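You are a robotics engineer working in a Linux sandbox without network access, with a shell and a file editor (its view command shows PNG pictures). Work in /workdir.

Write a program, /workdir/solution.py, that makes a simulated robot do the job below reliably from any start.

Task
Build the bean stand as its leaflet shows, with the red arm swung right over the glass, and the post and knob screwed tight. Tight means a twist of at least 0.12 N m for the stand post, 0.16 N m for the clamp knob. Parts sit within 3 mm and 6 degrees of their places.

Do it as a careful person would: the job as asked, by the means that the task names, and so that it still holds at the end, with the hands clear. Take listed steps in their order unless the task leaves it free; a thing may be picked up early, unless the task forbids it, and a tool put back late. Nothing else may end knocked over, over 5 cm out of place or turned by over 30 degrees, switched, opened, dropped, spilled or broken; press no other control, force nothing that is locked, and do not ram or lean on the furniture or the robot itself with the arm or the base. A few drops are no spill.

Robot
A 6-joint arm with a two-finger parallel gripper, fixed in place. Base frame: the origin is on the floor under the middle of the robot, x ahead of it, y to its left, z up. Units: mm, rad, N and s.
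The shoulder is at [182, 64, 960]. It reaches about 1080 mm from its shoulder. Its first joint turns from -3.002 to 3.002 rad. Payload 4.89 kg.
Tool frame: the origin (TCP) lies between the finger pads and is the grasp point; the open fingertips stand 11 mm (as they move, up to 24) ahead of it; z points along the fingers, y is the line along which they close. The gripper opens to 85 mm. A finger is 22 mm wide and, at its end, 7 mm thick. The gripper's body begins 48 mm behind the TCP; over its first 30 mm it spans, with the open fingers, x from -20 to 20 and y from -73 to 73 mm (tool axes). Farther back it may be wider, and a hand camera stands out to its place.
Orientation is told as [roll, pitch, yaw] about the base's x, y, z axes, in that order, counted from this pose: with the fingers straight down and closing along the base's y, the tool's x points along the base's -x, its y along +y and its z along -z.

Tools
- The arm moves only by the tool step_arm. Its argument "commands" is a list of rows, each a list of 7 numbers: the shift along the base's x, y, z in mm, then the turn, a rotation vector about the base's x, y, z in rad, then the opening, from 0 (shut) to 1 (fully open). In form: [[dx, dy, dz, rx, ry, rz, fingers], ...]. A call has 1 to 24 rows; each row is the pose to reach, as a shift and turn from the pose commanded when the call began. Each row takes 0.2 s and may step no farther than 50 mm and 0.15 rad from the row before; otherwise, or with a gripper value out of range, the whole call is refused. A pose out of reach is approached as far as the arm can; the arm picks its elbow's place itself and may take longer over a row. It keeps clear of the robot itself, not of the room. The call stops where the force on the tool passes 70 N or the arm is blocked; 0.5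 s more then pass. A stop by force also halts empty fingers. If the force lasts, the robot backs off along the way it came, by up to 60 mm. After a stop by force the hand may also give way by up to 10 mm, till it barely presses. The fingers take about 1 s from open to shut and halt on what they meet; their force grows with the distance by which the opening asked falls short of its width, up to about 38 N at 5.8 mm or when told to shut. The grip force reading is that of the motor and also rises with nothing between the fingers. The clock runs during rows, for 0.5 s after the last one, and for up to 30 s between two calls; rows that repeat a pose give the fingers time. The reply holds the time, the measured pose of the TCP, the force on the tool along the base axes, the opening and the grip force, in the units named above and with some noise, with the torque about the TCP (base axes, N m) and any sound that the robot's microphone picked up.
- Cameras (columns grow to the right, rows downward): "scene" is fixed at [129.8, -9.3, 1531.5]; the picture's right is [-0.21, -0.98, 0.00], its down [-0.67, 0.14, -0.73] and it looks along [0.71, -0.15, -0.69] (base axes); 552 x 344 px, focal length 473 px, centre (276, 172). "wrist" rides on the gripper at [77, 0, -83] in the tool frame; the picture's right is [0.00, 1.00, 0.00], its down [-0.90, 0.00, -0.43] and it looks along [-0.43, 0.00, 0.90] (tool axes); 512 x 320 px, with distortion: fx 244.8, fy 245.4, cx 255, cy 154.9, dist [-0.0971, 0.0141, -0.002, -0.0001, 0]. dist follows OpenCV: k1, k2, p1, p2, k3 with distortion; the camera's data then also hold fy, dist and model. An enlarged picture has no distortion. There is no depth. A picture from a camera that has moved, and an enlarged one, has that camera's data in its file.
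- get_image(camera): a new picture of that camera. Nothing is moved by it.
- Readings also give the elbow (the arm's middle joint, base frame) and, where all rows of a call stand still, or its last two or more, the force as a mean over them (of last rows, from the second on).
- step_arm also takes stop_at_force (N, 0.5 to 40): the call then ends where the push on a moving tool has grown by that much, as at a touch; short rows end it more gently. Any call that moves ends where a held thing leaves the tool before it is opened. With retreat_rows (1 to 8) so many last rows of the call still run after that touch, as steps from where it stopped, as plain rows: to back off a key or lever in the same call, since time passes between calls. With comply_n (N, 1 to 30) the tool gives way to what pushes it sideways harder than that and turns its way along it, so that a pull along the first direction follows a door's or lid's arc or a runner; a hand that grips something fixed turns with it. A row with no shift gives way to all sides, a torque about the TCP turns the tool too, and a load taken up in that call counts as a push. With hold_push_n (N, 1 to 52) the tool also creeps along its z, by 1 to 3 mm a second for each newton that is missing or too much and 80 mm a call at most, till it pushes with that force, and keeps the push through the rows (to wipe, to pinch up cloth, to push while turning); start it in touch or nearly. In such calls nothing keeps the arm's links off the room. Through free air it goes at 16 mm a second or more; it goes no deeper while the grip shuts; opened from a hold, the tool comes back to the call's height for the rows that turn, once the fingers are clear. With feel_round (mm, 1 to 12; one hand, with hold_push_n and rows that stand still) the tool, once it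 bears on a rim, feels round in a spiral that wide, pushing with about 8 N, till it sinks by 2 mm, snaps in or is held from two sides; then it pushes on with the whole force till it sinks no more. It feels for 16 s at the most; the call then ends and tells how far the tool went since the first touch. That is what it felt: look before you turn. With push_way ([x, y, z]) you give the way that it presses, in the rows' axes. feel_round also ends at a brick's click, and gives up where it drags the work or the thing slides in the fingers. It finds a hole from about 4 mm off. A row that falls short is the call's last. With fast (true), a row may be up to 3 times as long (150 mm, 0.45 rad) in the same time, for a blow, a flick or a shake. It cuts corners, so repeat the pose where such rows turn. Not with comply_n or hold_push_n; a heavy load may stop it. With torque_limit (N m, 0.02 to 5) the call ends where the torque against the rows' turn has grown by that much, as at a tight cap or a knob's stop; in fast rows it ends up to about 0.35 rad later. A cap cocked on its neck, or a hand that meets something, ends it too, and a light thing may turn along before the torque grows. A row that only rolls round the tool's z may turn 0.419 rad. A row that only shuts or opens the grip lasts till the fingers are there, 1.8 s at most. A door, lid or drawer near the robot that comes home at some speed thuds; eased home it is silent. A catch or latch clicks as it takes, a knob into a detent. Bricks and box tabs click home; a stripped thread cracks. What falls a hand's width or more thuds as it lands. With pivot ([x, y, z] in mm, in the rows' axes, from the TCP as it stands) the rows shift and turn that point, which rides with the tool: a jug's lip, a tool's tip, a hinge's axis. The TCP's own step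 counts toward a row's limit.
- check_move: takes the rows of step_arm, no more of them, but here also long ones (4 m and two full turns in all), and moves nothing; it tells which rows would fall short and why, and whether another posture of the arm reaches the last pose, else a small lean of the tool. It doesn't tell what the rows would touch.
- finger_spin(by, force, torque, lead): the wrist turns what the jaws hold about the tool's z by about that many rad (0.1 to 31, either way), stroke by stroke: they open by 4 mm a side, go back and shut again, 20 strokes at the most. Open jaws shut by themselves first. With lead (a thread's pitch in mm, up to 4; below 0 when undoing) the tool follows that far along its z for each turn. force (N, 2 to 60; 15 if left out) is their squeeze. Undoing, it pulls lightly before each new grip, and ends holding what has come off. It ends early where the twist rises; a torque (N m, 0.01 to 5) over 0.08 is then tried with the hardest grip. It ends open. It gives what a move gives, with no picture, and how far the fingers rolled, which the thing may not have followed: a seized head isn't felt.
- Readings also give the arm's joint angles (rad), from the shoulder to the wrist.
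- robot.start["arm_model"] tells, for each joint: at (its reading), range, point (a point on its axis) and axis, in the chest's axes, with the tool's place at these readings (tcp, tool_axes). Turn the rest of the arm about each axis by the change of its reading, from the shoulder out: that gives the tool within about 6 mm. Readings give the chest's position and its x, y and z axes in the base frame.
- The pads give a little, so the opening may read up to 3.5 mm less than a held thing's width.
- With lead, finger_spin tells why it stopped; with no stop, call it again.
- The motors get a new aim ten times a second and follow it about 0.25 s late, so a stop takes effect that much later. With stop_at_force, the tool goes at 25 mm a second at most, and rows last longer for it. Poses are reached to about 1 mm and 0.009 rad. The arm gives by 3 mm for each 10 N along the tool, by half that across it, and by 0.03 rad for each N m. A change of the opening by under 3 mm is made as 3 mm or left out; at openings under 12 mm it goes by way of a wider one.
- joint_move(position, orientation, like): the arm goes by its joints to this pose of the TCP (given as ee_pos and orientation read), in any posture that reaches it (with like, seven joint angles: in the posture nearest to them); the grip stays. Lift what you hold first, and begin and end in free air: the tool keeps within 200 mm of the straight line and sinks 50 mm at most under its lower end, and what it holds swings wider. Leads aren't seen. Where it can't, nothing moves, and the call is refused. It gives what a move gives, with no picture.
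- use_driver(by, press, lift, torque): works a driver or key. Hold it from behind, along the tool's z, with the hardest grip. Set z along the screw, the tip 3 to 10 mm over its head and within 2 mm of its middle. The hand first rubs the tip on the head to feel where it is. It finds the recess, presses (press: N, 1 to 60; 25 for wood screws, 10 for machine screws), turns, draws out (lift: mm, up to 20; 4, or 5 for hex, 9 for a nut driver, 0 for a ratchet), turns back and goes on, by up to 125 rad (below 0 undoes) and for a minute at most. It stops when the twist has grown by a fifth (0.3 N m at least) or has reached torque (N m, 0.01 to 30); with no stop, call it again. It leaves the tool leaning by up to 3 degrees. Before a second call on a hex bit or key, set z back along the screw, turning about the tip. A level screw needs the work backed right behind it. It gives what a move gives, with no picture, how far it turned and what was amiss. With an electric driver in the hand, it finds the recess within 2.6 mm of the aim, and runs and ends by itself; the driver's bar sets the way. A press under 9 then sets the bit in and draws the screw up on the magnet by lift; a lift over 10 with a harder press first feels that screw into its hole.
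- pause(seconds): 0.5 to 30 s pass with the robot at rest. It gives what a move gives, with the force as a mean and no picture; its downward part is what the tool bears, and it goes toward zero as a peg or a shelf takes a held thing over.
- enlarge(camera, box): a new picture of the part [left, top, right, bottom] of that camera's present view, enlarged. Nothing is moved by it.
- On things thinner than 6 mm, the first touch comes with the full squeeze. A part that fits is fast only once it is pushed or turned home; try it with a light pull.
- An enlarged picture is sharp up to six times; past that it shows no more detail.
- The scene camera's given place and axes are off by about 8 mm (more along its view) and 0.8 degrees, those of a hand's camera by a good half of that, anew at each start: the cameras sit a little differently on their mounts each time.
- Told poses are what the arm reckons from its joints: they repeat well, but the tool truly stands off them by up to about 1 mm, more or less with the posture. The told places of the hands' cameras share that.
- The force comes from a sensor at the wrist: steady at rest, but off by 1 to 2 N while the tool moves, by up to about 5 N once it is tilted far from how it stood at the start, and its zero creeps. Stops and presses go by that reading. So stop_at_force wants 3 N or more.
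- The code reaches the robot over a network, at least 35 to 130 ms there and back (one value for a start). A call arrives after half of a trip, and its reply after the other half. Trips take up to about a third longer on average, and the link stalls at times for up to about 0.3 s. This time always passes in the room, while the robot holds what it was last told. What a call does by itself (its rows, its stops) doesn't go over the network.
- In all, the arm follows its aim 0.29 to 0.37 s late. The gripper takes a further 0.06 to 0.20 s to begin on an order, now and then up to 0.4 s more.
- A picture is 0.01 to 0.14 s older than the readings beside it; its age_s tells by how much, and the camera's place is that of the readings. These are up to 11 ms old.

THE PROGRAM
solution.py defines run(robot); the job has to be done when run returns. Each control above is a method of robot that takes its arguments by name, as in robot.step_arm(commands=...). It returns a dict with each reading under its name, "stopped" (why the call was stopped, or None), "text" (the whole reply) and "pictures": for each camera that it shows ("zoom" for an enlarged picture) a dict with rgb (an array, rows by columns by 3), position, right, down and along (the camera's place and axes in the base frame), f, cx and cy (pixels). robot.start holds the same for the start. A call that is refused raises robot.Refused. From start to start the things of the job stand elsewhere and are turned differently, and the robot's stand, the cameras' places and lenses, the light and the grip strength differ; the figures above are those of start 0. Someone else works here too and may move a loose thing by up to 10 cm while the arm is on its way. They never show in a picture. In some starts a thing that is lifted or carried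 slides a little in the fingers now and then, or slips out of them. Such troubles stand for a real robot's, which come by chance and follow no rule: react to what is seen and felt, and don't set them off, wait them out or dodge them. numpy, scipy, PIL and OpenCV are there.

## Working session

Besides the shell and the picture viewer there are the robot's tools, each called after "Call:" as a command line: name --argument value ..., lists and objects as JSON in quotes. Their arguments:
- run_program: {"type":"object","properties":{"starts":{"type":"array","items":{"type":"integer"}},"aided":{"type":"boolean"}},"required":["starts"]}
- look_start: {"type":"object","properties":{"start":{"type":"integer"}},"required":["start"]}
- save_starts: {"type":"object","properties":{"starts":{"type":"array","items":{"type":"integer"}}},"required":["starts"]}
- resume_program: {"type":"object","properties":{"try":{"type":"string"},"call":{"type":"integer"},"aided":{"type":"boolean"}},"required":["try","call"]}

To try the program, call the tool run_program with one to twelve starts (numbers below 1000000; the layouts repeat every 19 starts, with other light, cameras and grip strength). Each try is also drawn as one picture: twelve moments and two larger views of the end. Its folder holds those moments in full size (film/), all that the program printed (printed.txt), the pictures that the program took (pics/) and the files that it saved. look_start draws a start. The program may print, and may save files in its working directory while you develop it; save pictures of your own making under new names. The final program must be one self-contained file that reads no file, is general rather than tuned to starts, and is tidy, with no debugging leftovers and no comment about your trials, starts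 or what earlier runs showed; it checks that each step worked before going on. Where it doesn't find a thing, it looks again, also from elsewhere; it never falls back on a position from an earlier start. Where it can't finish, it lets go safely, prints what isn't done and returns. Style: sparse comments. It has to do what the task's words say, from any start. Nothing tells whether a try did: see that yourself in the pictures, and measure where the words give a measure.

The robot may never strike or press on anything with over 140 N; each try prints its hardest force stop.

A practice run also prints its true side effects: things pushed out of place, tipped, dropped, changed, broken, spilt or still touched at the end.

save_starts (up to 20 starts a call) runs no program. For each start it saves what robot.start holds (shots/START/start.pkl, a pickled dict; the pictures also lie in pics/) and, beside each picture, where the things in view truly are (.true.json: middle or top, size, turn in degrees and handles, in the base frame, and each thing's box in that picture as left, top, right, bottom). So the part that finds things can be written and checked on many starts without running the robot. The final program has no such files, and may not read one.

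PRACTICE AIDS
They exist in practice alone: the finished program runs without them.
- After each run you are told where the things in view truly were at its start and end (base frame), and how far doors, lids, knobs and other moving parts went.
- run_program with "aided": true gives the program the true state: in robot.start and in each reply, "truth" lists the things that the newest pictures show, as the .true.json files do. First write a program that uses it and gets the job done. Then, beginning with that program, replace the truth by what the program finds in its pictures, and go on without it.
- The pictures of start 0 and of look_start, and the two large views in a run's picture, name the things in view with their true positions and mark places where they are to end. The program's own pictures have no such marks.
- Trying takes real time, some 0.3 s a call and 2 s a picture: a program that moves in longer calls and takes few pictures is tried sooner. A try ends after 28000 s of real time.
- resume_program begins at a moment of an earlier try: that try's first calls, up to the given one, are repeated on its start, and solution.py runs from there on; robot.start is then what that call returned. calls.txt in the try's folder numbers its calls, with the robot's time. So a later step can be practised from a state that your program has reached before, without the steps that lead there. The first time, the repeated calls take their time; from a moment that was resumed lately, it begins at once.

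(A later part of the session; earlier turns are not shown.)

```bash
cd /workdir; cat dev/p6_scene.py; cat dev/debug.py dev/main.py
```

```text
# ---------------------------------------------------------------- what stands where

PLAINEST_FIRST = ("base", "hopper", "cradle", "cover", "arm", "knob", "sleeve", "rod", "glass", "post")
IN_RACK = {"hopper": 3.0, "rod": 24.0, "post": 3.0}  # the height of their feet there


def standing_rests(name):
    return [Frame(UP * height) for height in [IN_RACK.get(name, 0.0)] + [0.0] * (name == "rod")]


class Scene:
    """What is known of the bench and the parts, and the ways to look at them and to get past them."""

    def __init__(self, robot):
        self.robot, self.hand, self.mount = robot, Hand(robot), Mount()
        self.linkage = self.hand.linkage
        self.survey_height = self.linkage.pivot[2] + 120
        self.bench = self.white = None
        self.frames = {}
        self.fixtures = np.empty((0, 3))
        self.held, self.hold = None, None
        self.done = []

    def skins(self, without=()):
        return np.vstack([np.empty((0, 3))] + [frame.outer(SHAPES[name].skin) for name, frame in self.frames.items()
                                               if name not in (self.held, *without)])

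    # ---- moving

    def relief(self, without=(), astray=False):
        """astray: each loose part also counts wherever someone may have moved it."""
        tops = [self.fixtures, self.skins(without)]
        for name, frame in self.frames.items():
            if astray and name not in ("base", "post", "rod", self.held, *self.done):
                top = frame.outer(SHAPES[name].skin)[:, 2].max()
                tops += [circle(r, top, 2 * r) + frame.at * [1, 1, 0] for r in (40, 70, 100)]
        return Relief(np.vstack(tops), self.bench)

    def carried(self):
        """Points on the hand and on what it holds, in tool axes."""
        points = hand_points(self.hand.opening)
        return np.vstack([points, self.hold.outer(SHAPES[self.held].skin[::9])]) if self.held else points

    def route(self, start, goal, step):
        """Poses that lead to the goal over everything on the way, but no higher than that needs."""
        smeared, relief, points = self.relief(astray=True), self.relief(), self.carried()
        best = (np.inf, None)
        for tuck in (0, 50, 110, 180):
            level = self.bench
            for _ in range(6):
                ends = [np.array([*pose[:2], max(pose[2], level), *pose[3:]]) for pose in (start, goal)]
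                corners = [start, ends[0], *(self.linkage.drawn_in(end, tuck) for end in ends if tuck), ends[1], goal]
                legs = [[self.linkage.within_reach(pose) for pose in self.hand.line(a, b, 12.0, 0.07)]
                        for a, b in zip(corners[:-1], corners[1:])]
                across = [pose for leg in [legs[0][-1:], *legs[1:-1]] for pose in leg]
                rises = np.array([smeared.rise(tool_frame(pose).outer(points)) for pose in across])
                if rises.max() < 1:
                    break
                level = max(pose[2] + rise for pose, rise in zip(across, rises) if rise >= 1)
            else:
                continue
            bent = [pose for leg, end in ((legs[0], start), (legs[-1], goal)) for pose in leg if apart(pose, end) > 2]
            cost = max(level - min(start[2], goal[2]), 0) + 0.6 * tuck
            if cost < best[0] and all(relief.clearance(tool_frame(pose).outer(points)) > 0 for pose in bent):
                best = (cost, corners)
            if best[0] < 0.6 * tuck + 90:
                break
        if best[1] is None:
            raise Trouble("no way within reach")
        return [self.linkage.within_reach(pose) for a, b in zip(best[1][:-1], best[1][1:])
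                if not np.allclose(a, b, atol=0.01) for pose in self.hand.line(a, b, step)] + [goal] * 2

    def travel(self, goal):
        if not self.hand.follow(self.route(self.hand.pose, goal, 32.0 if self.held else 42.0)):
            raise Trouble("the arm was stopped on its way")
        if np.linalg.norm(self.hand.measured.at - goal[:3]) > 1.0:
            self.hand.adopt()
            self.hand.go(goal)

    # ---- looking

    def view(self):
        blocks = hand_blocks(self.hand.opening)
        if self.held:
            points = self.hold.outer(SHAPES[self.held].skin)
            blocks.append((points.min(0) - 3, points.max(0) + 3))
        return Picture(self.robot.get_image(camera="wrist")["pictures"]["wrist"], self.mount, blocks)

    def expected_view(self, tool):
        """The picture's geometry with the tool at that frame."""
        lens = tool @ Frame(LENS_AT, LENS_AXES.T)
        data = dict(self.robot.start["pictures"]["wrist"], position=lens.at, right=lens.axes[:, 0],
                    down=lens.axes[:, 1], along=lens.axes[:, 2])
        return Picture(data, self.mount, hand_blocks(self.hand.opening))

    def close_up(self, shape, frame, margin=5.0, shift=0.0):
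        """An enlarged picture of a part, with room for it to have shifted so."""
        whole = self.expected_view(self.hand.measured)
        points = frame.outer(outline(whole, shape, frame)[0])
        if len(points) < 12:
            raise Trouble("the part is out of view")
        uv = np.clip(whole.pixels(np.vstack([points, points + shift])), 0, whole.size)
        half = (uv.max(0) - uv.min(0)) / 2 + margin * whole.scale(points.mean(0)) + 2
        half = whole.size / 2 * np.clip((2 * half / whole.size).max(), 1 / 6, 0.98)
        middle = np.clip((uv.max(0) + uv.min(0)) / 2, half + 1, whole.size - half - 1)
        box = [int(v) for v in (*(middle - half), *(middle + half))]
        return Picture(self.robot.enlarge(camera="wrist", box=box)["pictures"]["zoom"], self.mount, whole.blocks)

    def screens(self, name, frame, tool=None):
        """The other parts that may hide some of this one."""
        near = [(SHAPES[other], where) for other, where in self.frames.items()
                if other not in (name, self.held) and not SHAPES[other].clear and apart(where.at, frame.at) < 200]
        if self.held and tool:
            near.append((SHAPES[self.held], tool @ self.hold))
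        return near

    def note_frame(self, name, frame):
        if name == "base":
            for other in self.done:
                self.frames[other] = frame @ self.frames["base"].inverse() @ self.frames[other]
        self.frames[name] = frame

    def measure(self, name, slide=4.0, seated=False):
        """Fits a part that is about where it is thought to be in an enlarged picture, and notes its frame."""
        shape, frame = SHAPES[name], self.frames[name]
        picture = self.close_up(shape, frame, slide + 3)
        others = self.screens(name, frame, picture.tool)
        frame = slide_onto(picture, shape, frame, slide, others)
        seated = seated or name in self.done
        lean = 0.03 if seated and name in ("arm", "hopper", "rod", "cover") else 0.0
        turn = 0.0 if shape.round and stands(frame) else 0.03
        frame, share, _ = fit_part([picture], shape, frame, [2, 2, 1.5 if seated else 0.3, lean, lean, turn], others=others)
        note("measure", name, picture, shape, frame, share, others, np.degrees(frame.axes[:2, 2]), frame.at - self.frames[name].at)
        if share < 0.3:
            raise Trouble(f"the {name} is not where it was expected")
        self.note_frame(name, frame)
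        return frame

    def viewpoints(self, point):
        """Poses from which the camera looks down on that point from near by, best first."""
        relief, points, found = self.relief(), self.carried(), []
        for turn in np.arange(-7, 8) * 0.4:
            pose = np.array([*point + UP * 110, self.linkage.bearing(point) + turn, 0.0])
            pose = self.linkage.within_reach(pose)
            pose[2] += max(relief.rise(tool_frame(pose).outer(points)), 0)
            pose = self.linkage.within_reach(pose)
            tool = tool_frame(pose)
            view = self.expected_view(tool)
            if self.linkage.spare(pose) >= 0 and relief.clearance(tool.outer(points)) >= 10 and view.shows(point):
                hidden = relief.clearance(np.linspace(point, view.lens.at, 30)[9:]) < 0
                found.append((np.linalg.norm(view.lens.at - point) + 150 * hidden + 10 * abs(turn), pose))
        if not found:
            raise Trouble("no way to have a close look")
        return [pose for _, pose in sorted(found, key=lambda option: option[0])]

    def check_neighbours(self):
        """Makes sure that the loose parts in view still stand where they stood."""
        picture, relief = self.view(), Relief(self.fixtures, self.bench)
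        for name, frame in self.frames.items():
            shape = SHAPES[name]
            sight = np.linspace(frame.outer(shape.middle), picture.lens.at, 30)[3:]
            if name in (*self.done, "post") or picture.shows(frame.outer(shape.spots)).mean() < 0.8 or relief.clearance(sight) < 0:
                continue
            others = self.screens(name, frame)
            if len(outline(picture, shape, frame, others)[0]) > 0.7 * len(outline(picture, shape, frame)[0]):
                score = judge([picture], shape, frame, self.white, others)[0]
                log("  neighbour", name, score)
                if score < 0.15:
                    raise Trouble(f"the {name} is not where it was")

    # ---- surveying

    def view_from(self, radius, azimuth):
        at = self.linkage.pivot + radius * heading(azimuth)
        pose = self.linkage.within_reach(np.array([*at[:2], self.survey_height, azimuth, 0.0]))
        if not self.hand.go(pose, step=32.0 if self.held else 45.0):
            raise Trouble("the arm was stopped while looking round")
        return self.view()

    def fan(self, spread):
        """Two rows of pictures, from arcs so near the robot that nothing can be in the way."""
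        self.hand.climb(self.survey_height)
        return [[self.view_from(radius, azimuth)
                 for azimuth in way * np.linspace(-spread, spread, int(spread * (radius - 77) / 42) + 2)]
                for radius, way in ((440, 1), (600, -1))]

    def views_toward(self, places):
        """Rows of pictures from just short of these places."""
        rows, visited = [], []
        for place in sorted(places, key=self.linkage.bearing):
            if all(apart(place, other) > 130 for other in visited):
                visited.append(place)
                out = place - self.linkage.pivot
                radius = max(np.hypot(*out[:2]) - 160, 440)
                rows.append([self.view_from(radius, np.arctan2(out[1], out[0]) + side / radius) for side in (-75, 0, 75)])
        return rows

    def overview(self, pictures):
        return Overview(pictures, self.bench, self.white, self.linkage.pivot[:2] + [300, -600],
                        self.linkage.pivot[:2] + [1080, 650])

    def rated(self, name, frames, pictures):
        """The frames, fitted to the pictures and each with its score, best first."""
        found = [judge(pictures, SHAPES[name], frame, self.white, self.screens(name, frame), lift=4.0 * (name in IN_RACK))
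                 for frame in frames]
        return sorted(found, key=lambda option: -option[0])

    def proposals(self, name, overview, rests):
        taken = cKDTree(self.skins([name, *self.done * (name == "base")]))
        frames = [frame for rest in rests for frame in overview.likely_frames(SHAPES[name], rest, taken, 5)]
        if name == "base" and self.done:
            frames = [frame for frame in frames if abs(wrap(frame.yaw - self.frames[name].yaw)) < 1.5]
        return frames

    def find(self, names, pictures):
        """Notes where these parts stand. Returns those that were not found."""
        overview, missing = None, []
        for name in sorted(names, key=PLAINEST_FIRST.index):
            options = self.rated(name, [self.frames[name]] if name in self.frames else [], pictures)
            if not options or options[0][0] < 0.55:
                overview = overview or self.overview(pictures)
                options += self.rated(name, self.proposals(name, overview, standing_rests(name)), pictures)
            score, frame = max(options, key=lambda option: option[0], default=(0.0, None))
            log("  find", name, np.sort([o[0] for o in options])[::-1][:4], frame and off_truth(name, frame))
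            if score > 0.28:
                self.note_frame(name, frame)
            else:
                missing.append(name)
        return missing

    def relocate(self, name, rows):
        """Finds a part however it lies, and makes sure of it from close by. Returns whether it was found."""
        shape, pictures = SHAPES[name], sum(rows, [])
        overview = self.overview(pictures)
        rests = standing_rests(name) + [rest for rest in shape.falls if name != "sleeve" or rest.axes[2, 2] > -0.9]
        frames = self.proposals(name, overview, rests) + [self.frames[name]] * 1 if name in self.frames else self.proposals(name, overview, rests)
        if name != "base" and "base" in self.frames:
            plate = SHAPES["base"].bodies[-1]
            frames += [frame for frame in self.proposals(name, overview, [Frame(UP * PLATE_TOP) @ rest for rest in rests])
                       if plate.holds(self.frames["base"].inner(frame.outer(shape.middle)) * [1, 1, 0] + UP)]
        options = [option for option in self.rated(name, frames, pictures) if option[0] > 0.12]
        log("  relocate", name, [(round(s, 2), f.outer(shape.middle).round(), round(np.degrees(np.arccos(f.axes[2, 2])))) for s, f in options[:8]], true_middle(name))
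        for _ in range(3):
            if not options:
                break
            middle = options[0][1].outer(shape.middle)
            here = [frame for _, frame in options if apart(frame.outer(shape.middle), middle) < 25]
            options = [option for option in options if apart(option[1].outer(shape.middle), middle) >= 25]
            frame = self.look_closely(name, here)
            if frame:
                self.note_frame(name, frame)
                return True
        return False

    def look_closely(self, name, frames):
        """That one of the frames which two enlarged pictures bear out best, fitted to them; or None."""
        shape, pictures = SHAPES[name], []
        poses = self.viewpoints(frames[0].outer(shape.middle))
        for pose in [poses[0]] + [pose for pose in poses if abs(wrap(pose[3] - poses[0][3])) > 1.1][:1]:
            self.travel(pose)
            pictures.append(self.close_up(shape, frames[0], 22))
        best = (0.0, None)
        keep_close(self, name, frames, pictures)
        for frame in frames:
            others = self.screens(name, frame)
            score, frame = judge(pictures, shape, frame, self.white, others, lift=4.0)
            lean = 0.0 if stands(frame) else 0.05
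            turn = 0.0 if shape.round and stands(frame) else 0.05
            frame, share, matches = fit_part(pictures, shape, frame, [2, 2, 2, lean, lean, turn], others=others)
            evidence = (share - 0.3) * sum(len(match.points) for match in matches)
            note("close", name, pictures[0], shape, frame, share, others, score, evidence, np.degrees(np.arccos(frame.axes[2, 2])))
            if score > 0.15 and evidence > best[0]:
                best = (evidence, frame)
        return best[1]

    def note_fixtures(self, rows):
        points = surfaces(rows, self.skins(), 4.5)
        points = points[(points[:, 2] > self.bench + 14) & (points[:, 2] < self.survey_height - 50)]
        points = points[cKDTree(points).query(points, 8)[0][:, -1] < 6]
        tall = points[points[:, 2] > self.bench + 110]
        self.fixtures = np.vstack([points, slope_beyond(tall)]) if len(tall) > 300 else points

    def calibrate_camera(self):
        """Looks at a few round parts from many sides to learn how the camera sits."""
        names = [name for name in ("cover", "cradle", "knob", "sleeve") if name in self.frames]
        if not names:
            raise Trouble("no part is in sight")
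        relief, points, choices = self.relief(), hand_points(FULL_OPENING), []
        for name in names:
            target, poses = self.frames[name].at, []
            for yaw, tilt, distance in [(0, 0, 330), (0, -0.35, 260), (-1.5, 0, 230), (-1.5, 0.45, 330), (0, 0.45, 230),
                                        (0, 0, 170), (1.5, 0, 330), (1.5, 0.45, 230), (2.8, 0, 230), (2.8, 0.45, 330)]:
                for more in (0, 60):
                    pose = np.array([0, 0, 0, self.linkage.bearing(target) + yaw, tilt])
                    pose[:3] = target - tool_frame(pose).outer(LENS_AT + (distance + more) * LENS_AXES[2])
                    eye = tool_frame(pose).outer(LENS_AT)
                    if (self.linkage.spare(pose) > 5 and relief.clearance(tool_frame(pose).outer(points)) >= 22
                            and relief.clearance(np.linspace(target, eye, 30)[8:]) > 0):
                        poses.append(pose)
                        break
            choices.append((len(poses) - apart(target, self.linkage.pivot) / 150 - 0.3 * names.index(name), name, poses))
        _, target, poses = max(choices)
        pictures = {name: [] for name in names}
        for pose in poses:
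            self.travel(pose)
            whole = self.expected_view(self.hand.measured)
            seen = [name for name in names if whole.shows(self.frames[name].outer(circle(40, 15))).all()]
            for name in sorted(seen, key=lambda name: (name != target, len(pictures[name])))[:2]:
                pictures[name].append(self.close_up(SHAPES[name], self.frames[name], 22))
        sightings = [(name, self.frames[name], pictures[name]) for name in names if len(pictures[name]) > 1]
        self.bench, scatter = calibrate(self.mount, sightings, self.bench)
        log("calibrated", self.mount.error[:3], np.degrees(self.mount.error[3:]), self.bench, scatter, [(n, len(p)) for n, _, p in sightings])
        if scatter > 0.3:
            raise Trouble("the camera could not be calibrated")

    def first_look(self):
        """Finds the bench and calibrates the camera. Returns the pictures taken."""
        self.frames, self.mount.error = {}, np.zeros(6)
        rows = self.fan(0.45)
        pictures = [picture for row in rows for picture in row]
        self.bench, self.white = bench_look(surfaces(rows, self.skins(), 0), pictures)
        log("bench", self.bench, self.white)
        self.find([name for name, shape in SHAPES.items() if shape.round], pictures)
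        self.note_fixtures(rows)
        self.calibrate_camera()
        self.frames = {}
        self.travel(self.linkage.within_reach(np.array([*self.hand.pose[:2], self.survey_height, 0.0, 0.0])))
        return rows

    def survey(self, doubtful=(), rows=None):
        """Brings all up to date. The doubtful parts may have fallen, and are looked at from close by."""
        for spread in (0.45, 0.85):
            rows = rows or self.fan(spread)
            loose = [name for name in SHAPES if name not in (self.held, *self.done, *doubtful)]
            missing = self.find(loose, sum(rows, []))
            rows += self.views_toward([frame.at for name, frame in self.frames.items()
                                       if name in (*doubtful, *missing) or name in loose
                                       and apart(frame.at, self.linkage.pivot) > 760])
            missing = self.find(loose, sum(rows, []))
            self.note_fixtures(rows)
            if doubtful or missing:
                doubtful = [name for name in (*doubtful, *missing) if not self.relocate(name, rows)]
                self.note_fixtures(rows)
            if not doubtful:
                return
            rows = None
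        raise Trouble(f"the {doubtful[0]} cannot be found")

import pickle, time, traceback
np.set_printoptions(precision=2, suppress=True, linewidth=200)
_N = [0]
def log(*a):
    with open('log.txt', 'a') as f:
        print(*[round(float(x), 2) if isinstance(x, (float, np.floating)) else x for x in a], file=f)
def note(kind, name, pic, shape, frame, share, others, *more):
    _N[0] += 1
    log(f"  [{_N[0]}]", kind, name, frame.at, share, *more)
    im = cv2.resize((255 * (pic.rgb / 255) ** 0.8).astype('u1'), None, fx=1.5, fy=1.5, interpolation=cv2.INTER_CUBIC)
    for u in outline(pic, shape, frame, others)[1]:
        cv2.circle(im, tuple(np.round(((u + .5) * 1.5 - .5) * 16).astype(int)), 16, (0, 255, 0), -1, cv2.LINE_AA, 4)
    cv2.putText(im, f"{_N[0]} {kind} {name} {share:.2f}", (5, 25), 0, 0.9, (255, 0, 255), 2)
    cv2.imwrite(f"n{_N[0]:03d}_{kind}_{name}.jpg", im[..., ::-1])
NAMES={'stand base':'base','glass cradle':'cradle','measuring glass':'glass','spacer sleeve':'sleeve','swing arm':'arm','bean hopper':'hopper','stopper rod':'rod','hopper cover':'cover','stand post':'post','clamp knob':'knob'}
def true_frames(T):
    out={}
    for t in T:
        k=NAMES.get(t['name'])
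        if not k: continue
        yaw=np.radians(t['yaw']); p=np.array([*t['centre'][:2],t['foot_top_z'][0]])
        if k=='base': p=p-55*heading(yaw)
        if k=='arm': p=p-53*heading(yaw)
        out[k]=upright(p,yaw)
    return out
def true_yaws(robot):
    if not _TRUTH: return ''
    d = {NAMES.get(t['name']): t for t in robot.get_image(camera='wrist').get('truth', [])}
    return {n: d[n]['yaw'] for n in ('base', 'post', 'arm', 'knob') if n in d}
def true_middle(name):
    return [(t['centre'], t.get('size'), t['foot_top_z']) for t in _TRUTH.values() if NAMES.get(t['name']) == name]
def keep_close(job, name, frames, pictures):
    pickle.dump(dict(name=name, frames=[(f.at, f.axes) for f in frames], pictures=[(p.data, p.blocks) for p in pictures], error=job.mount.error, white=job.white, bench=job.bench,
                     known={n: (f.at, f.axes) for n, f in job.frames.items()}, truth=true_middle(name)), open(f'close{_N[0]:03d}.pkl', 'wb'))
_fix = Scene.note_fixtures
_S = [0]
def _kept(job, rows):
    _fix(job, rows); _S[0] += 1
    pickle.dump(dict(rows=[[p.data for p in r] for r in rows], T=list(_TRUTH.values()), pivot=job.linkage.pivot, error=job.mount.error, bench=job.bench, white=job.white, done=job.done,
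                     frames={n: (f.at, f.axes) for n, f in job.frames.items()}, fixtures=job.fixtures), open('survey2.pkl' if _S[0] < 3 else f'again{_S[0]}.pkl', 'wb'))
Scene.note_fixtures = _kept
_TRUTH = {}
def off_truth(name, frame):
    T = true_frames(_TRUTH.values())
    if name not in T: return frame.at
    return np.r_[frame.at - T[name].at, np.degrees(wrap(frame.yaw - T[name].yaw)) * (name in ('base', 'arm'))]
_init = Picture.__init__
def _keep(self, data, *a):
    _init(self, data, *a); self.data = data
Picture.__init__ = _keep
STD = 't,ee_pos,orientation,contact_force,moment,grip_width,gripper_force,joint angles,elbow,chest position,chest axes,mean force'.split(',')
class Spy:
    def __init__(self, robot): self.r = robot; self.n = 0
    def __getattr__(self, k):
        v = getattr(self.r, k)
        if k in ('start', 'Refused'): return v
        def call(**kw):
            out = v(**kw); self.n += 1
            for t in out.get('truth') or []:
                old = _TRUTH.get(t['name'])
                if old and np.linalg.norm(np.subtract(old['centre'], t['centre'])) > 20 and k == 'get_image': log("TRUTH MOVED", t['name'], old['centre'], t['centre'], self.n)
                _TRUTH[t['name']] = t
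            if out.get('stopped') and 'as much as was asked' not in out['stopped'] and 'it sank' not in out['stopped']:
                log("STOP", self.n, k, out.get('t'), out.get('ee_pos'), out['stopped'][:170])
            with open('texts.txt', 'a') as f:
                print(self.n, k, out.get('t'), out.get('ee_pos'), out.get('contact_force'), out.get('grip_width'), {a: b for a, b in kw.items() if a != 'commands'}, [l for l in out['text'].splitlines() if l.split(':')[0] not in STD and not l.startswith(('joints allow', 'stops so')) and k not in ('enlarge', 'get_image')], file=f)
            snd = [l for l in out['text'].splitlines() if 'sound' in l or 'heard' in l]
            if snd: log("SOUND", self.n, k, out.get('t'), snd)
            return out
        return call
_run = run
def run(robot):
    try:
        _run(Spy(robot))
    except Exception as e:
        log(traceback.format_exc()); print('FAILED', repr(e))
```

```bash
cd /workdir; cat dev/p1_head.py dev/p2_shapes.py dev/p5_motion.py
```

```text
"""Builds the bean stand: cradle, glass, post, sleeve, arm, knob, hopper, rod and cover."""
from contextlib import suppress
from dataclasses import dataclass, field
from functools import partial

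import cv2
import numpy as np
from scipy import ndimage
from scipy.spatial import ConvexHull, Delaunay, cKDTree
from scipy.spatial.transform import Rotation

UP = np.array([0.0, 0.0, 1.0])
FINGERS_DOWN = np.diag([-1.0, 1.0, -1.0])
FULL_OPENING = 85.0

# The wrist camera on its mount: place, and the picture's right, down and along, in tool axes.
LENS_AT = np.array([77.0, 0.0, -84.0])
LENS_AXES = np.array([[0.0, 1.0, 0.0], [-0.9028, 0.0, -0.43], [-0.43, 0.0, 0.9028]])


class Trouble(Exception):
    """A step did not work out."""


class Dropped(Trouble):
    """The held part has left the fingers."""


def spin(rotvec):
    return Rotation.from_rotvec(rotvec).as_matrix()


def unit(v):
    return v / np.maximum(np.linalg.norm(v, axis=-1, keepdims=True), 1e-9)


def heading(angle):
    return np.array([np.cos(angle), np.sin(angle), 0.0])


def wrap(angle):
    return (angle + np.pi) % (2 * np.pi) - np.pi


def apart(a, b):
    """Horizontal distance."""
    return np.linalg.norm(np.asarray(a)[..., :2] - np.asarray(b)[..., :2], axis=-1)


def combinations(*ticks):
    return np.stack(np.meshgrid(*ticks, indexing="ij"), -1).reshape(-1, len(ticks)).astype(float)


def circle(radius, height=0.0, count=24):
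    angle = (np.arange(count) + 0.5) * 2 * np.pi / count
    return np.stack([radius * np.cos(angle), radius * np.sin(angle), np.full(count, height)], -1)


@dataclass
class Frame:
    """A place and three axes (columns)."""
    at: np.ndarray
    axes: np.ndarray = field(default_factory=lambda: np.eye(3))

    def outer(self, points):
        return np.asarray(points) @ self.axes.T + self.at

    def inner(self, points):
        return (np.asarray(points) - self.at) @ self.axes

    def __matmul__(self, other):
        return Frame(self.outer(other.at), self.axes @ other.axes)

    def inverse(self):
        return Frame(-self.at @ self.axes, self.axes.T)

    @property
    def yaw(self):
        return np.arctan2(self.axes[1, 0], self.axes[0, 0])


def upright(at, yaw=0.0):
    return Frame(np.array(at, float), spin(UP * yaw))


def stands(frame):
    return frame.axes[2, 2] > 0.98


def tool_frame(pose):
    """A pose is x, y, z, yaw and the tilt about the line along which the fingers close."""
    return Frame(np.array(pose[:3], float), spin(UP * pose[3]) @ spin([0, pose[4], 0]) @ FINGERS_DOWN)


def tip_reach(opening):
    """How far the fingertips stand ahead of the TCP."""
    return np.sqrt(57.0 ** 2 - (opening / 2 - 5.5) ** 2) - 32.4


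# ---------------------------------------------------------------- shapes of the parts

class Turned:
    """A round body: its (radius, height) section, the corners that show as circles, and rolled rims."""

    GRAIN = 4.0

    def __init__(self, section, circles, x=0.0, skip=None, beads=()):
        self.section, self.circles, self.skip, self.beads = np.array(section, float), circles, skip, beads
        self.centre = np.array([x, 0.0, 0.0])
        self.radius, self.height = self.section.max(0)
        size = np.ceil(self.section.max(0) * self.GRAIN).astype(int) + 4
        solid = np.zeros(size[::-1], np.uint8)
        cv2.fillPoly(solid, [np.round(self.section * self.GRAIN).astype(np.int32)], 1)
        self.solid = cv2.erode(solid, np.ones((3, 3), np.uint8)).astype(bool)

    def holds(self, points):
        row = np.round(points[..., 2] * self.GRAIN).astype(int)
        col = np.round(apart(points, self.centre) * self.GRAIN).astype(int)
        rows, cols = self.solid.shape
        return self.solid[np.clip(row, 0, rows - 1), np.minimum(col, cols - 1)] & (row > 0)

    def edges(self, eye):
        """Points and tangents of the circles and of the outline seen from the eye."""
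        points, tangents = [], []
        for radius, height in self.circles:
            ring = circle(radius, height, int(24 + 2.4 * radius))
            if self.skip:
                ring = ring[~self.skip(ring)]
            points.append(ring + self.centre)
            tangents.append(unit(np.cross(UP, ring)))
        view = eye - self.centre
        for radius, height, thickness in self.beads:
            ring = circle(radius, height, int(24 + 2.4 * radius))
            along = unit(np.cross(UP, ring))
            for side in (-0.5, 0.5):
                points.append(ring + self.centre + side * thickness * unit(np.cross(along, view - ring)))
                tangents.append(along)
        for (r0, h0), (r1, h1) in zip(self.section[:-1], self.section[1:]):
            if h1 - h0 < 5 or r0 == 0:
                continue
            cosine = (r0 + (r1 - r0) / (h1 - h0) * (view[2] - h0)) / max(np.hypot(*view[:2]), 1e-6)
            if abs(cosine) > 0.8:
                continue
            for side in (-1, 1):
                out = heading(np.arctan2(view[1], view[0]) + side * np.arccos(cosine))
                foot, top = out * r0 + UP * h0, out * r1 + UP * h1
                line = np.linspace(foot, top, int((h1 - h0) / 2.5) + 3)[1:-1]
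                points.append(line + self.centre)
                tangents.append(np.tile(unit(top - foot), (len(line), 1)))
        return np.vstack(points), np.vstack(tangents)

    def falls(self):
        """The frames in which the body can lie on a level top, other than upright."""
        rows, columns = np.nonzero(self.solid)
        centre = np.array([0, np.average(rows, weights=columns) / self.GRAIN])
        hull = ConvexHull(np.vstack([self.section, self.section * [-1, 1]]))
        frames = []
        for (out, up, offset), (a, b) in zip(hull.equations, hull.points[hull.simplices]):
            lean = np.arctan2(abs(out), -up)
            side = np.linalg.norm(b - a)
            if out > -1e-6 and lean > 0.5 and side > 13 and -5 < (centre - a) @ (b - a) / side < side + 5:
                frames.append(Frame(np.array([-centre[1] * np.sin(lean), 0, -offset]), spin([0, lean, 0])))
        return frames

    def skin(self):
        """Points all over the surface."""
        sides = zip(self.section, np.roll(self.section, -1, axis=0))
        steps = [step for a, b in sides if a[0] + b[0] > 0
                 for step in np.linspace(a, b, int(np.linalg.norm(b - a) / 2.5) + 1, endpoint=False)]
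        return np.vstack([circle(r, h, int(2 + 2.6 * r)) for r, h in steps]) + self.centre


class Slab:
    """A box that lies on z = 0, with the edges of its top that are of use."""

    def __init__(self, x0, x1, half_width, height, ends):
        self.low, self.high = np.array([x0, -half_width, 0.0]), np.array([x1, half_width, height])
        self.height = height
        corners = np.array([[x0, -half_width, height], [x1, -half_width, height],
                            [x1, half_width, height], [x0, half_width, height]], float)
        sides = [(corners[i], corners[(i + 1) % 4]) for i in range(0, 4, 1 if ends else 2)]
        lines = [np.linspace(a, b, 20)[2:-2] for a, b in sides]
        self.points = np.vstack(lines)
        self.tangents = np.vstack([np.tile(unit(line[-1] - line[0]), (len(line), 1)) for line in lines])

    def holds(self, points):
        return np.all((points > self.low + 0.3) & (points < self.high - 0.3), axis=-1)

    def edges(self, eye):
        return self.points, self.tangents

    def skin(self):
        x, y = (np.linspace(self.low[i], self.high[i], int((self.high[i] - self.low[i]) / 2.5) + 2) for i in (0, 1))
        return combinations(x, y, [0, self.height])


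class Shape:
    """sunk: how much of its foot may be hidden in the rack."""

    def __init__(self, paint, *bodies, clear=False, sunk=0.0):
        self.paint, self.bodies, self.clear, self.sunk = paint, bodies, clear, sunk
        self.round = len(bodies) == 1
        self.height = max(body.height for body in bodies)
        self.skin = np.vstack([body.skin() for body in bodies])
        self.spots = self.skin[np.linspace(0, len(self.skin) - 1, 150).astype(int)]
        self.middle = (self.skin.min(0) + self.skin.max(0)) / 2
        self.length = np.ptp(self.skin, axis=0).max()
        self.falls = bodies[0].falls() if self.round else []

    def hides(self, points, eye):
        steps = np.concatenate([np.arange(0.7, 8, 0.7), np.arange(8, 110, 2.0)])
        rays = points[:, None] + unit(eye - points)[:, None] * steps[:, None]
        return np.any([body.holds(rays).any(1) for body in self.bodies], axis=0)

    def edges(self, eye):
        points, tangents = (np.vstack(x) for x in zip(*(body.edges(eye) for body in self.bodies)))
        seen = np.ones(len(points), bool) if self.clear else ~self.hides(points, eye)
        return points[seen], tangents[seen]


SPAN = 100.0  # from the post's axis to the glass's
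PLATE_TOP = 14.0
SHAPES = {
    "base": Shape(
        "slate",
        Turned([(29.9, 0), (33.3, 0), (33.3, 18.7), (31, 18.7), (29.9, 17.6)], [(33.3, 18.7), (29.9, 17.6)], x=SPAN),
        Turned([(0, 13), (3.9, 13), (3.9, 22.1), (3, 23.2), (0, 23.2)], [(3, 23.2), (3.9, 22.1)]),
        Slab(-40, 150, 50, PLATE_TOP, ends=True)),
    "cradle": Shape(
        "blue",
        Turned([(0, 0), (28.9, 0), (28.9, 24), (26.3, 24), (25.55, 23.3), (25.55, 3), (0, 3)],
               [(28.9, 24), (25.55, 23.3), (28.8, 0.6)])),
    "glass": Shape(
        "pale",
        Turned([(0, 0), (23.5, 0), (27.6, 63.5), (29, 65), (28.2, 66), (0, 66)], [(26.8, 63.8), (23.35, 0)],
               beads=[(28.15, 65.05, 1.9)]),
        clear=True),
    "post": Shape(
        "steel",
        Turned([(0, 0), (9.95, 0), (9.95, 70.8), (6, 70.8), (6, 119.8), (3.9, 121), (3.9, 131), (3, 132.2), (0, 132.2)],
               [(9.95, 0), (9.95, 11.1), (9.95, 12.25), (9.95, 70.6), (6, 119.8), (3, 132.2)]),
        sunk=32),
    "sleeve": Shape(
        "black",
        Turned([(6.45, 0), (10.9, 0), (10.9, 30), (7.3, 30), (6.45, 29.2)], [(10.9, 30), (6.45, 29.2), (10.9, 0.4)])),
    "arm": Shape(
        "red",
        Turned([(6.4, 0), (12.95, 0), (12.95, 22), (6.4, 22)], [(12.95, 22), (6.4, 22)]),
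        Turned([(13.1, 0), (18.95, 0), (18.95, 14), (14.1, 14), (13.1, 13)], [(18.95, 14), (13.1, 13)],
               x=SPAN, skip=lambda p: (p[:, 0] < -15) & (np.abs(p[:, 1]) < 8)),
        Slab(11, 82, 7, 14, ends=False)),
    "knob": Shape(
        "black",
        Turned([(0, 0), (8, 0), (8, 4.3), (17.7, 4.3), (17.7, 19.4), (15.7, 21.3), (0, 21.3)],
               [(15.7, 21.3), (17.6, 19.4), (17.7, 4.3), (8, 0)])),
    "hopper": Shape(
        "white",
        Turned([(8, 0), (12.5, 0), (12.5, 30), (17, 30), (17, 34), (28, 50.4), (28, 85), (24.6, 85), (24.6, 51),
                (13, 34), (8, 34)], [(27.95, 85), (24.6, 84.8), (28, 50.4), (17, 30), (12.5, 0)])),
    "rod": Shape(
        "yellow",
        Turned([(0, 0), (7.7, 0), (7.7, 11.8), (11.5, 11.8), (11.5, 15.8), (6, 15.8), (6, 103.3), (4.3, 105), (0, 105)],
               [(11.5, 15.8), (11.4, 11.8), (6, 103.3), (4.3, 105)])),
    "cover": Shape(
        "red",
        Turned([(6.85, 0), (23.5, 0), (23.5, 6.2), (28.45, 6.2), (28.45, 10.1), (11.8, 10.1), (11.8, 24), (6.85, 24)],
               [(28.45, 10.1), (28.4, 6.2), (11.8, 24), (6.85, 24), (23.5, 0), (6.85, 0)])),
}

# ---------------------------------------------------------------- the arm and the room

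class Linkage:
    """The arm's reach, from its model."""

    def __init__(self, start):
        model = start["arm_model"]
        point = np.array(model["point"]) + start["chest position"]
        axis = np.array(model["axis"])
        tcp = np.array(model["tcp"]) + start["chest position"]

        def gap(i, j):
            return np.linalg.norm(np.cross(point[j] - point[i], axis[i]))

        self.pivot = np.array([*point[0][:2], point[1][2]])
        self.length = gap(1, 3) + gap(3, 4)
        self.sideways = (point[6] - point[0]) @ axis[1]
        self.wrist = abs((point[6] - point[4]) @ axis[5])
        self.hand = abs((tcp - point[5]) @ axis[6])
        self.roll_limit = min(np.abs(model["range"][6]))

    def bearing(self, point):
        """The first joint's angle with the wrist over that point."""
        out = np.asarray(point)[:2] - self.pivot[:2]
        return np.arctan2(out[1], out[0]) - np.arcsin(min(self.sideways / np.hypot(*out), 1.0))

    def spare(self, pose):
        """The length left before the elbow is straight; below zero the pose is not to be had."""
        tool = tool_frame(pose)
        centre = tool.outer([0, 0, -self.hand])
        bearing = self.bearing(centre)
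        across = heading(bearing + np.pi / 2)
        link = unit(np.cross(across, tool.axes[:, 2]))
        out = centre + self.wrist * link - self.pivot
        stretch = np.linalg.norm(out - (out @ across) * across)
        roll = np.arctan2(np.cross(across, tool.axes[:, 1]) @ tool.axes[:, 2], across @ tool.axes[:, 1])
        roll = bearing - pose[3] + wrap(roll - bearing + pose[3])
        if abs(roll) > self.roll_limit - 0.1 or stretch < 0.4 * self.length:
            return -1.0
        return self.length - 3.0 - stretch

    def drawn_in(self, pose, by):
        return pose - [*(unit(pose[:2] - self.pivot[:2]) * by), 0, 0, 0]

    def within_reach(self, pose):
        """The pose, drawn in toward the robot as far as the reach demands."""
        for _ in range(4):
            spare = self.spare(pose)
            if spare >= 0:
                break
            pose = self.drawn_in(pose, 0.5 - 1.1 * spare)
        return pose


def hand_points(opening):
    """Points on the outside of the gripper, its camera and the wrist, in tool axes."""
    half, tip = opening / 2, tip_reach(opening)
    boxes = [(-20, 20, 0, 72, -100, -60), (-20, 20, 0, 45, -60, -48), (-20, 20, half, min(half + 42, 75), -60, tip - 55),
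             (-16, 16, half, half + 31, tip - 55, tip - 38), (-11, 11, half, half + 14, tip - 38, tip - 7),
             (-11, 11, half, half + 7, tip - 7, tip), (64, 104, 0, 23, -122, -85), (38, 64, 0, 15, -130, -108),
             (-58, -34, 0, 19, -125, -84)]
    points = [circle(radius, z) for radius, z in ((38, -100), (40, -140), (42, -180), (60, -200), (60, -290))]
    for box in boxes:
        ticks = [np.linspace(a, b, int((b - a) / 9) + 2) for a, b in np.reshape(box, (3, 2))]
        block = np.stack(np.meshgrid(*ticks, indexing="ij"), -1)
        outer = np.ones(block.shape[:3], bool)
        outer[1:-1, 1:-1, :-1] = False
        points += [block[outer], block[outer] * [1, -1, 1]]
    return np.vstack(points)


class Relief:
    """The height of whatever stands on the bench, grown by several margins."""

    CELL, CORNER, CELLS = 2.0, np.array([100.0, -800.0]), (600, 800)
    MARGINS = (0, 3, 6, 10, 15, 22)

    def __init__(self, tops, bench):
        self.bench = bench
        height = np.full(self.CELLS, -1e3, np.float32)
        np.maximum.at(height, self.cells(tops), tops[:, 2])
        self.grown = []
        for margin in self.MARGINS:
            size = 2 * int(np.ceil(margin / self.CELL)) + 3
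            disc = cv2.getStructuringElement(cv2.MORPH_ELLIPSE, (size, size))
            self.grown.append(np.maximum(cv2.dilate(height, disc) + 0.7 * margin, bench + 1))

    def cells(self, points):
        index = np.round((points[:, :2] - self.CORNER) / self.CELL).astype(int)
        return tuple(np.clip(index, 0, np.array(self.CELLS) - 1).T)

    def clearance(self, points):
        """The widest margin that all the points keep; below zero, they would strike something."""
        cells = self.cells(points)
        room = -1
        for margin, grown in zip(self.MARGINS, self.grown):
            if np.any(points[:, 2] < grown[cells]):
                break
            room = margin
        return room

    def rise(self, points):
        """How far the points have to be raised to keep the widest margin."""
        return float(np.max(np.maximum(self.grown[-1][self.cells(points)], self.bench + 12) - points[:, 2]))


class Hand:
    """Moves the tool through absolute poses, and keeps track of the pose that was commanded."""

    def __init__(self, robot):
        self.robot, self.linkage = robot, Linkage(robot.start)
        self.reading = robot.start
        self.order = self.opening / FULL_OPENING
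        self.pose = np.zeros(5)
        self.adopt()

    @property
    def opening(self):
        return min(float(self.reading["grip_width"]), FULL_OPENING)

    @property
    def measured(self):
        turn = Rotation.from_euler("xyz", self.reading["orientation"]).as_matrix()
        return Frame(np.array(self.reading["ee_pos"], float), turn @ FINGERS_DOWN)

    def adopt(self):
        """Takes the measured pose for the commanded one."""
        self.aim = self.measured
        _, tilt, yaw = self.reading["orientation"]
        joints = self.reading["joint angles"]
        near = joints[0] - joints[-1]
        self.pose = np.array([*self.aim.at, near + wrap(yaw - near), tilt])

    def follow(self, poses, **options):
        """Runs through the poses, one to a row. Returns whether the last was reached unhindered."""
        for first in range(0, len(poses), 22):
            part = poses[first:first + 22]
            rows = []
            for pose in part:
                frame = tool_frame(pose)
                turn = Rotation.from_matrix(frame.axes @ self.aim.axes.T).as_rotvec()
                rows.append([*map(float, frame.at - self.aim.at), *map(float, turn), float(self.order)])
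            self.reading = self.robot.step_arm(commands=rows, **options)
            self.pose, self.aim = np.array(part[-1]), tool_frame(part[-1])
            text = self.reading["text"]
            if self.reading["stopped"] or "stopped in row" in text or "out of reach" in text:
                self.adopt()
                if "left the tool" in text:
                    raise Dropped("the part slipped out of the fingers")
                return False
        return True

    def line(self, start, end, step, turn=0.125):
        """Poses from start to end, eased at both ends and at most step mm and turn rad apart."""
        way = np.asarray(end, float) - start
        rows = max(np.linalg.norm(way[:3]) / step, np.hypot(*way[3:]) / turn)
        count = int(np.ceil(rows + 1.5)) if rows > 1 else 1
        pace = np.minimum(np.minimum(np.arange(1, count + 1), np.arange(count, 0, -1)) / 2, 1.0)
        pace = pace if pace.sum() >= rows else np.ones(count)
        return list(start + np.outer(np.cumsum(pace) / pace.sum(), way))

    def go(self, *stops, step=40.0, **options):
        poses = [self.pose]
        for stop in stops:
            if not np.allclose(poses[-1], stop, atol=1e-3):
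                poses += self.line(poses[-1], stop, step)
        return self.follow(poses[1:] + poses[-1:], **options)

    def raised(self, height):
        return self.pose + [0, 0, height, 0, 0]

    def climb(self, height):
        """Goes straight up to that height, as far as the reach lets it."""
        top = self.raised(max(height - self.pose[2], 0))
        self.follow([self.linkage.within_reach(pose) for pose in self.line(self.pose, top, 25.0)])

    def grip(self, opening):
        self.order = float(np.clip(opening / FULL_OPENING, 0, 1))
        self.follow([self.pose] * 3)
```

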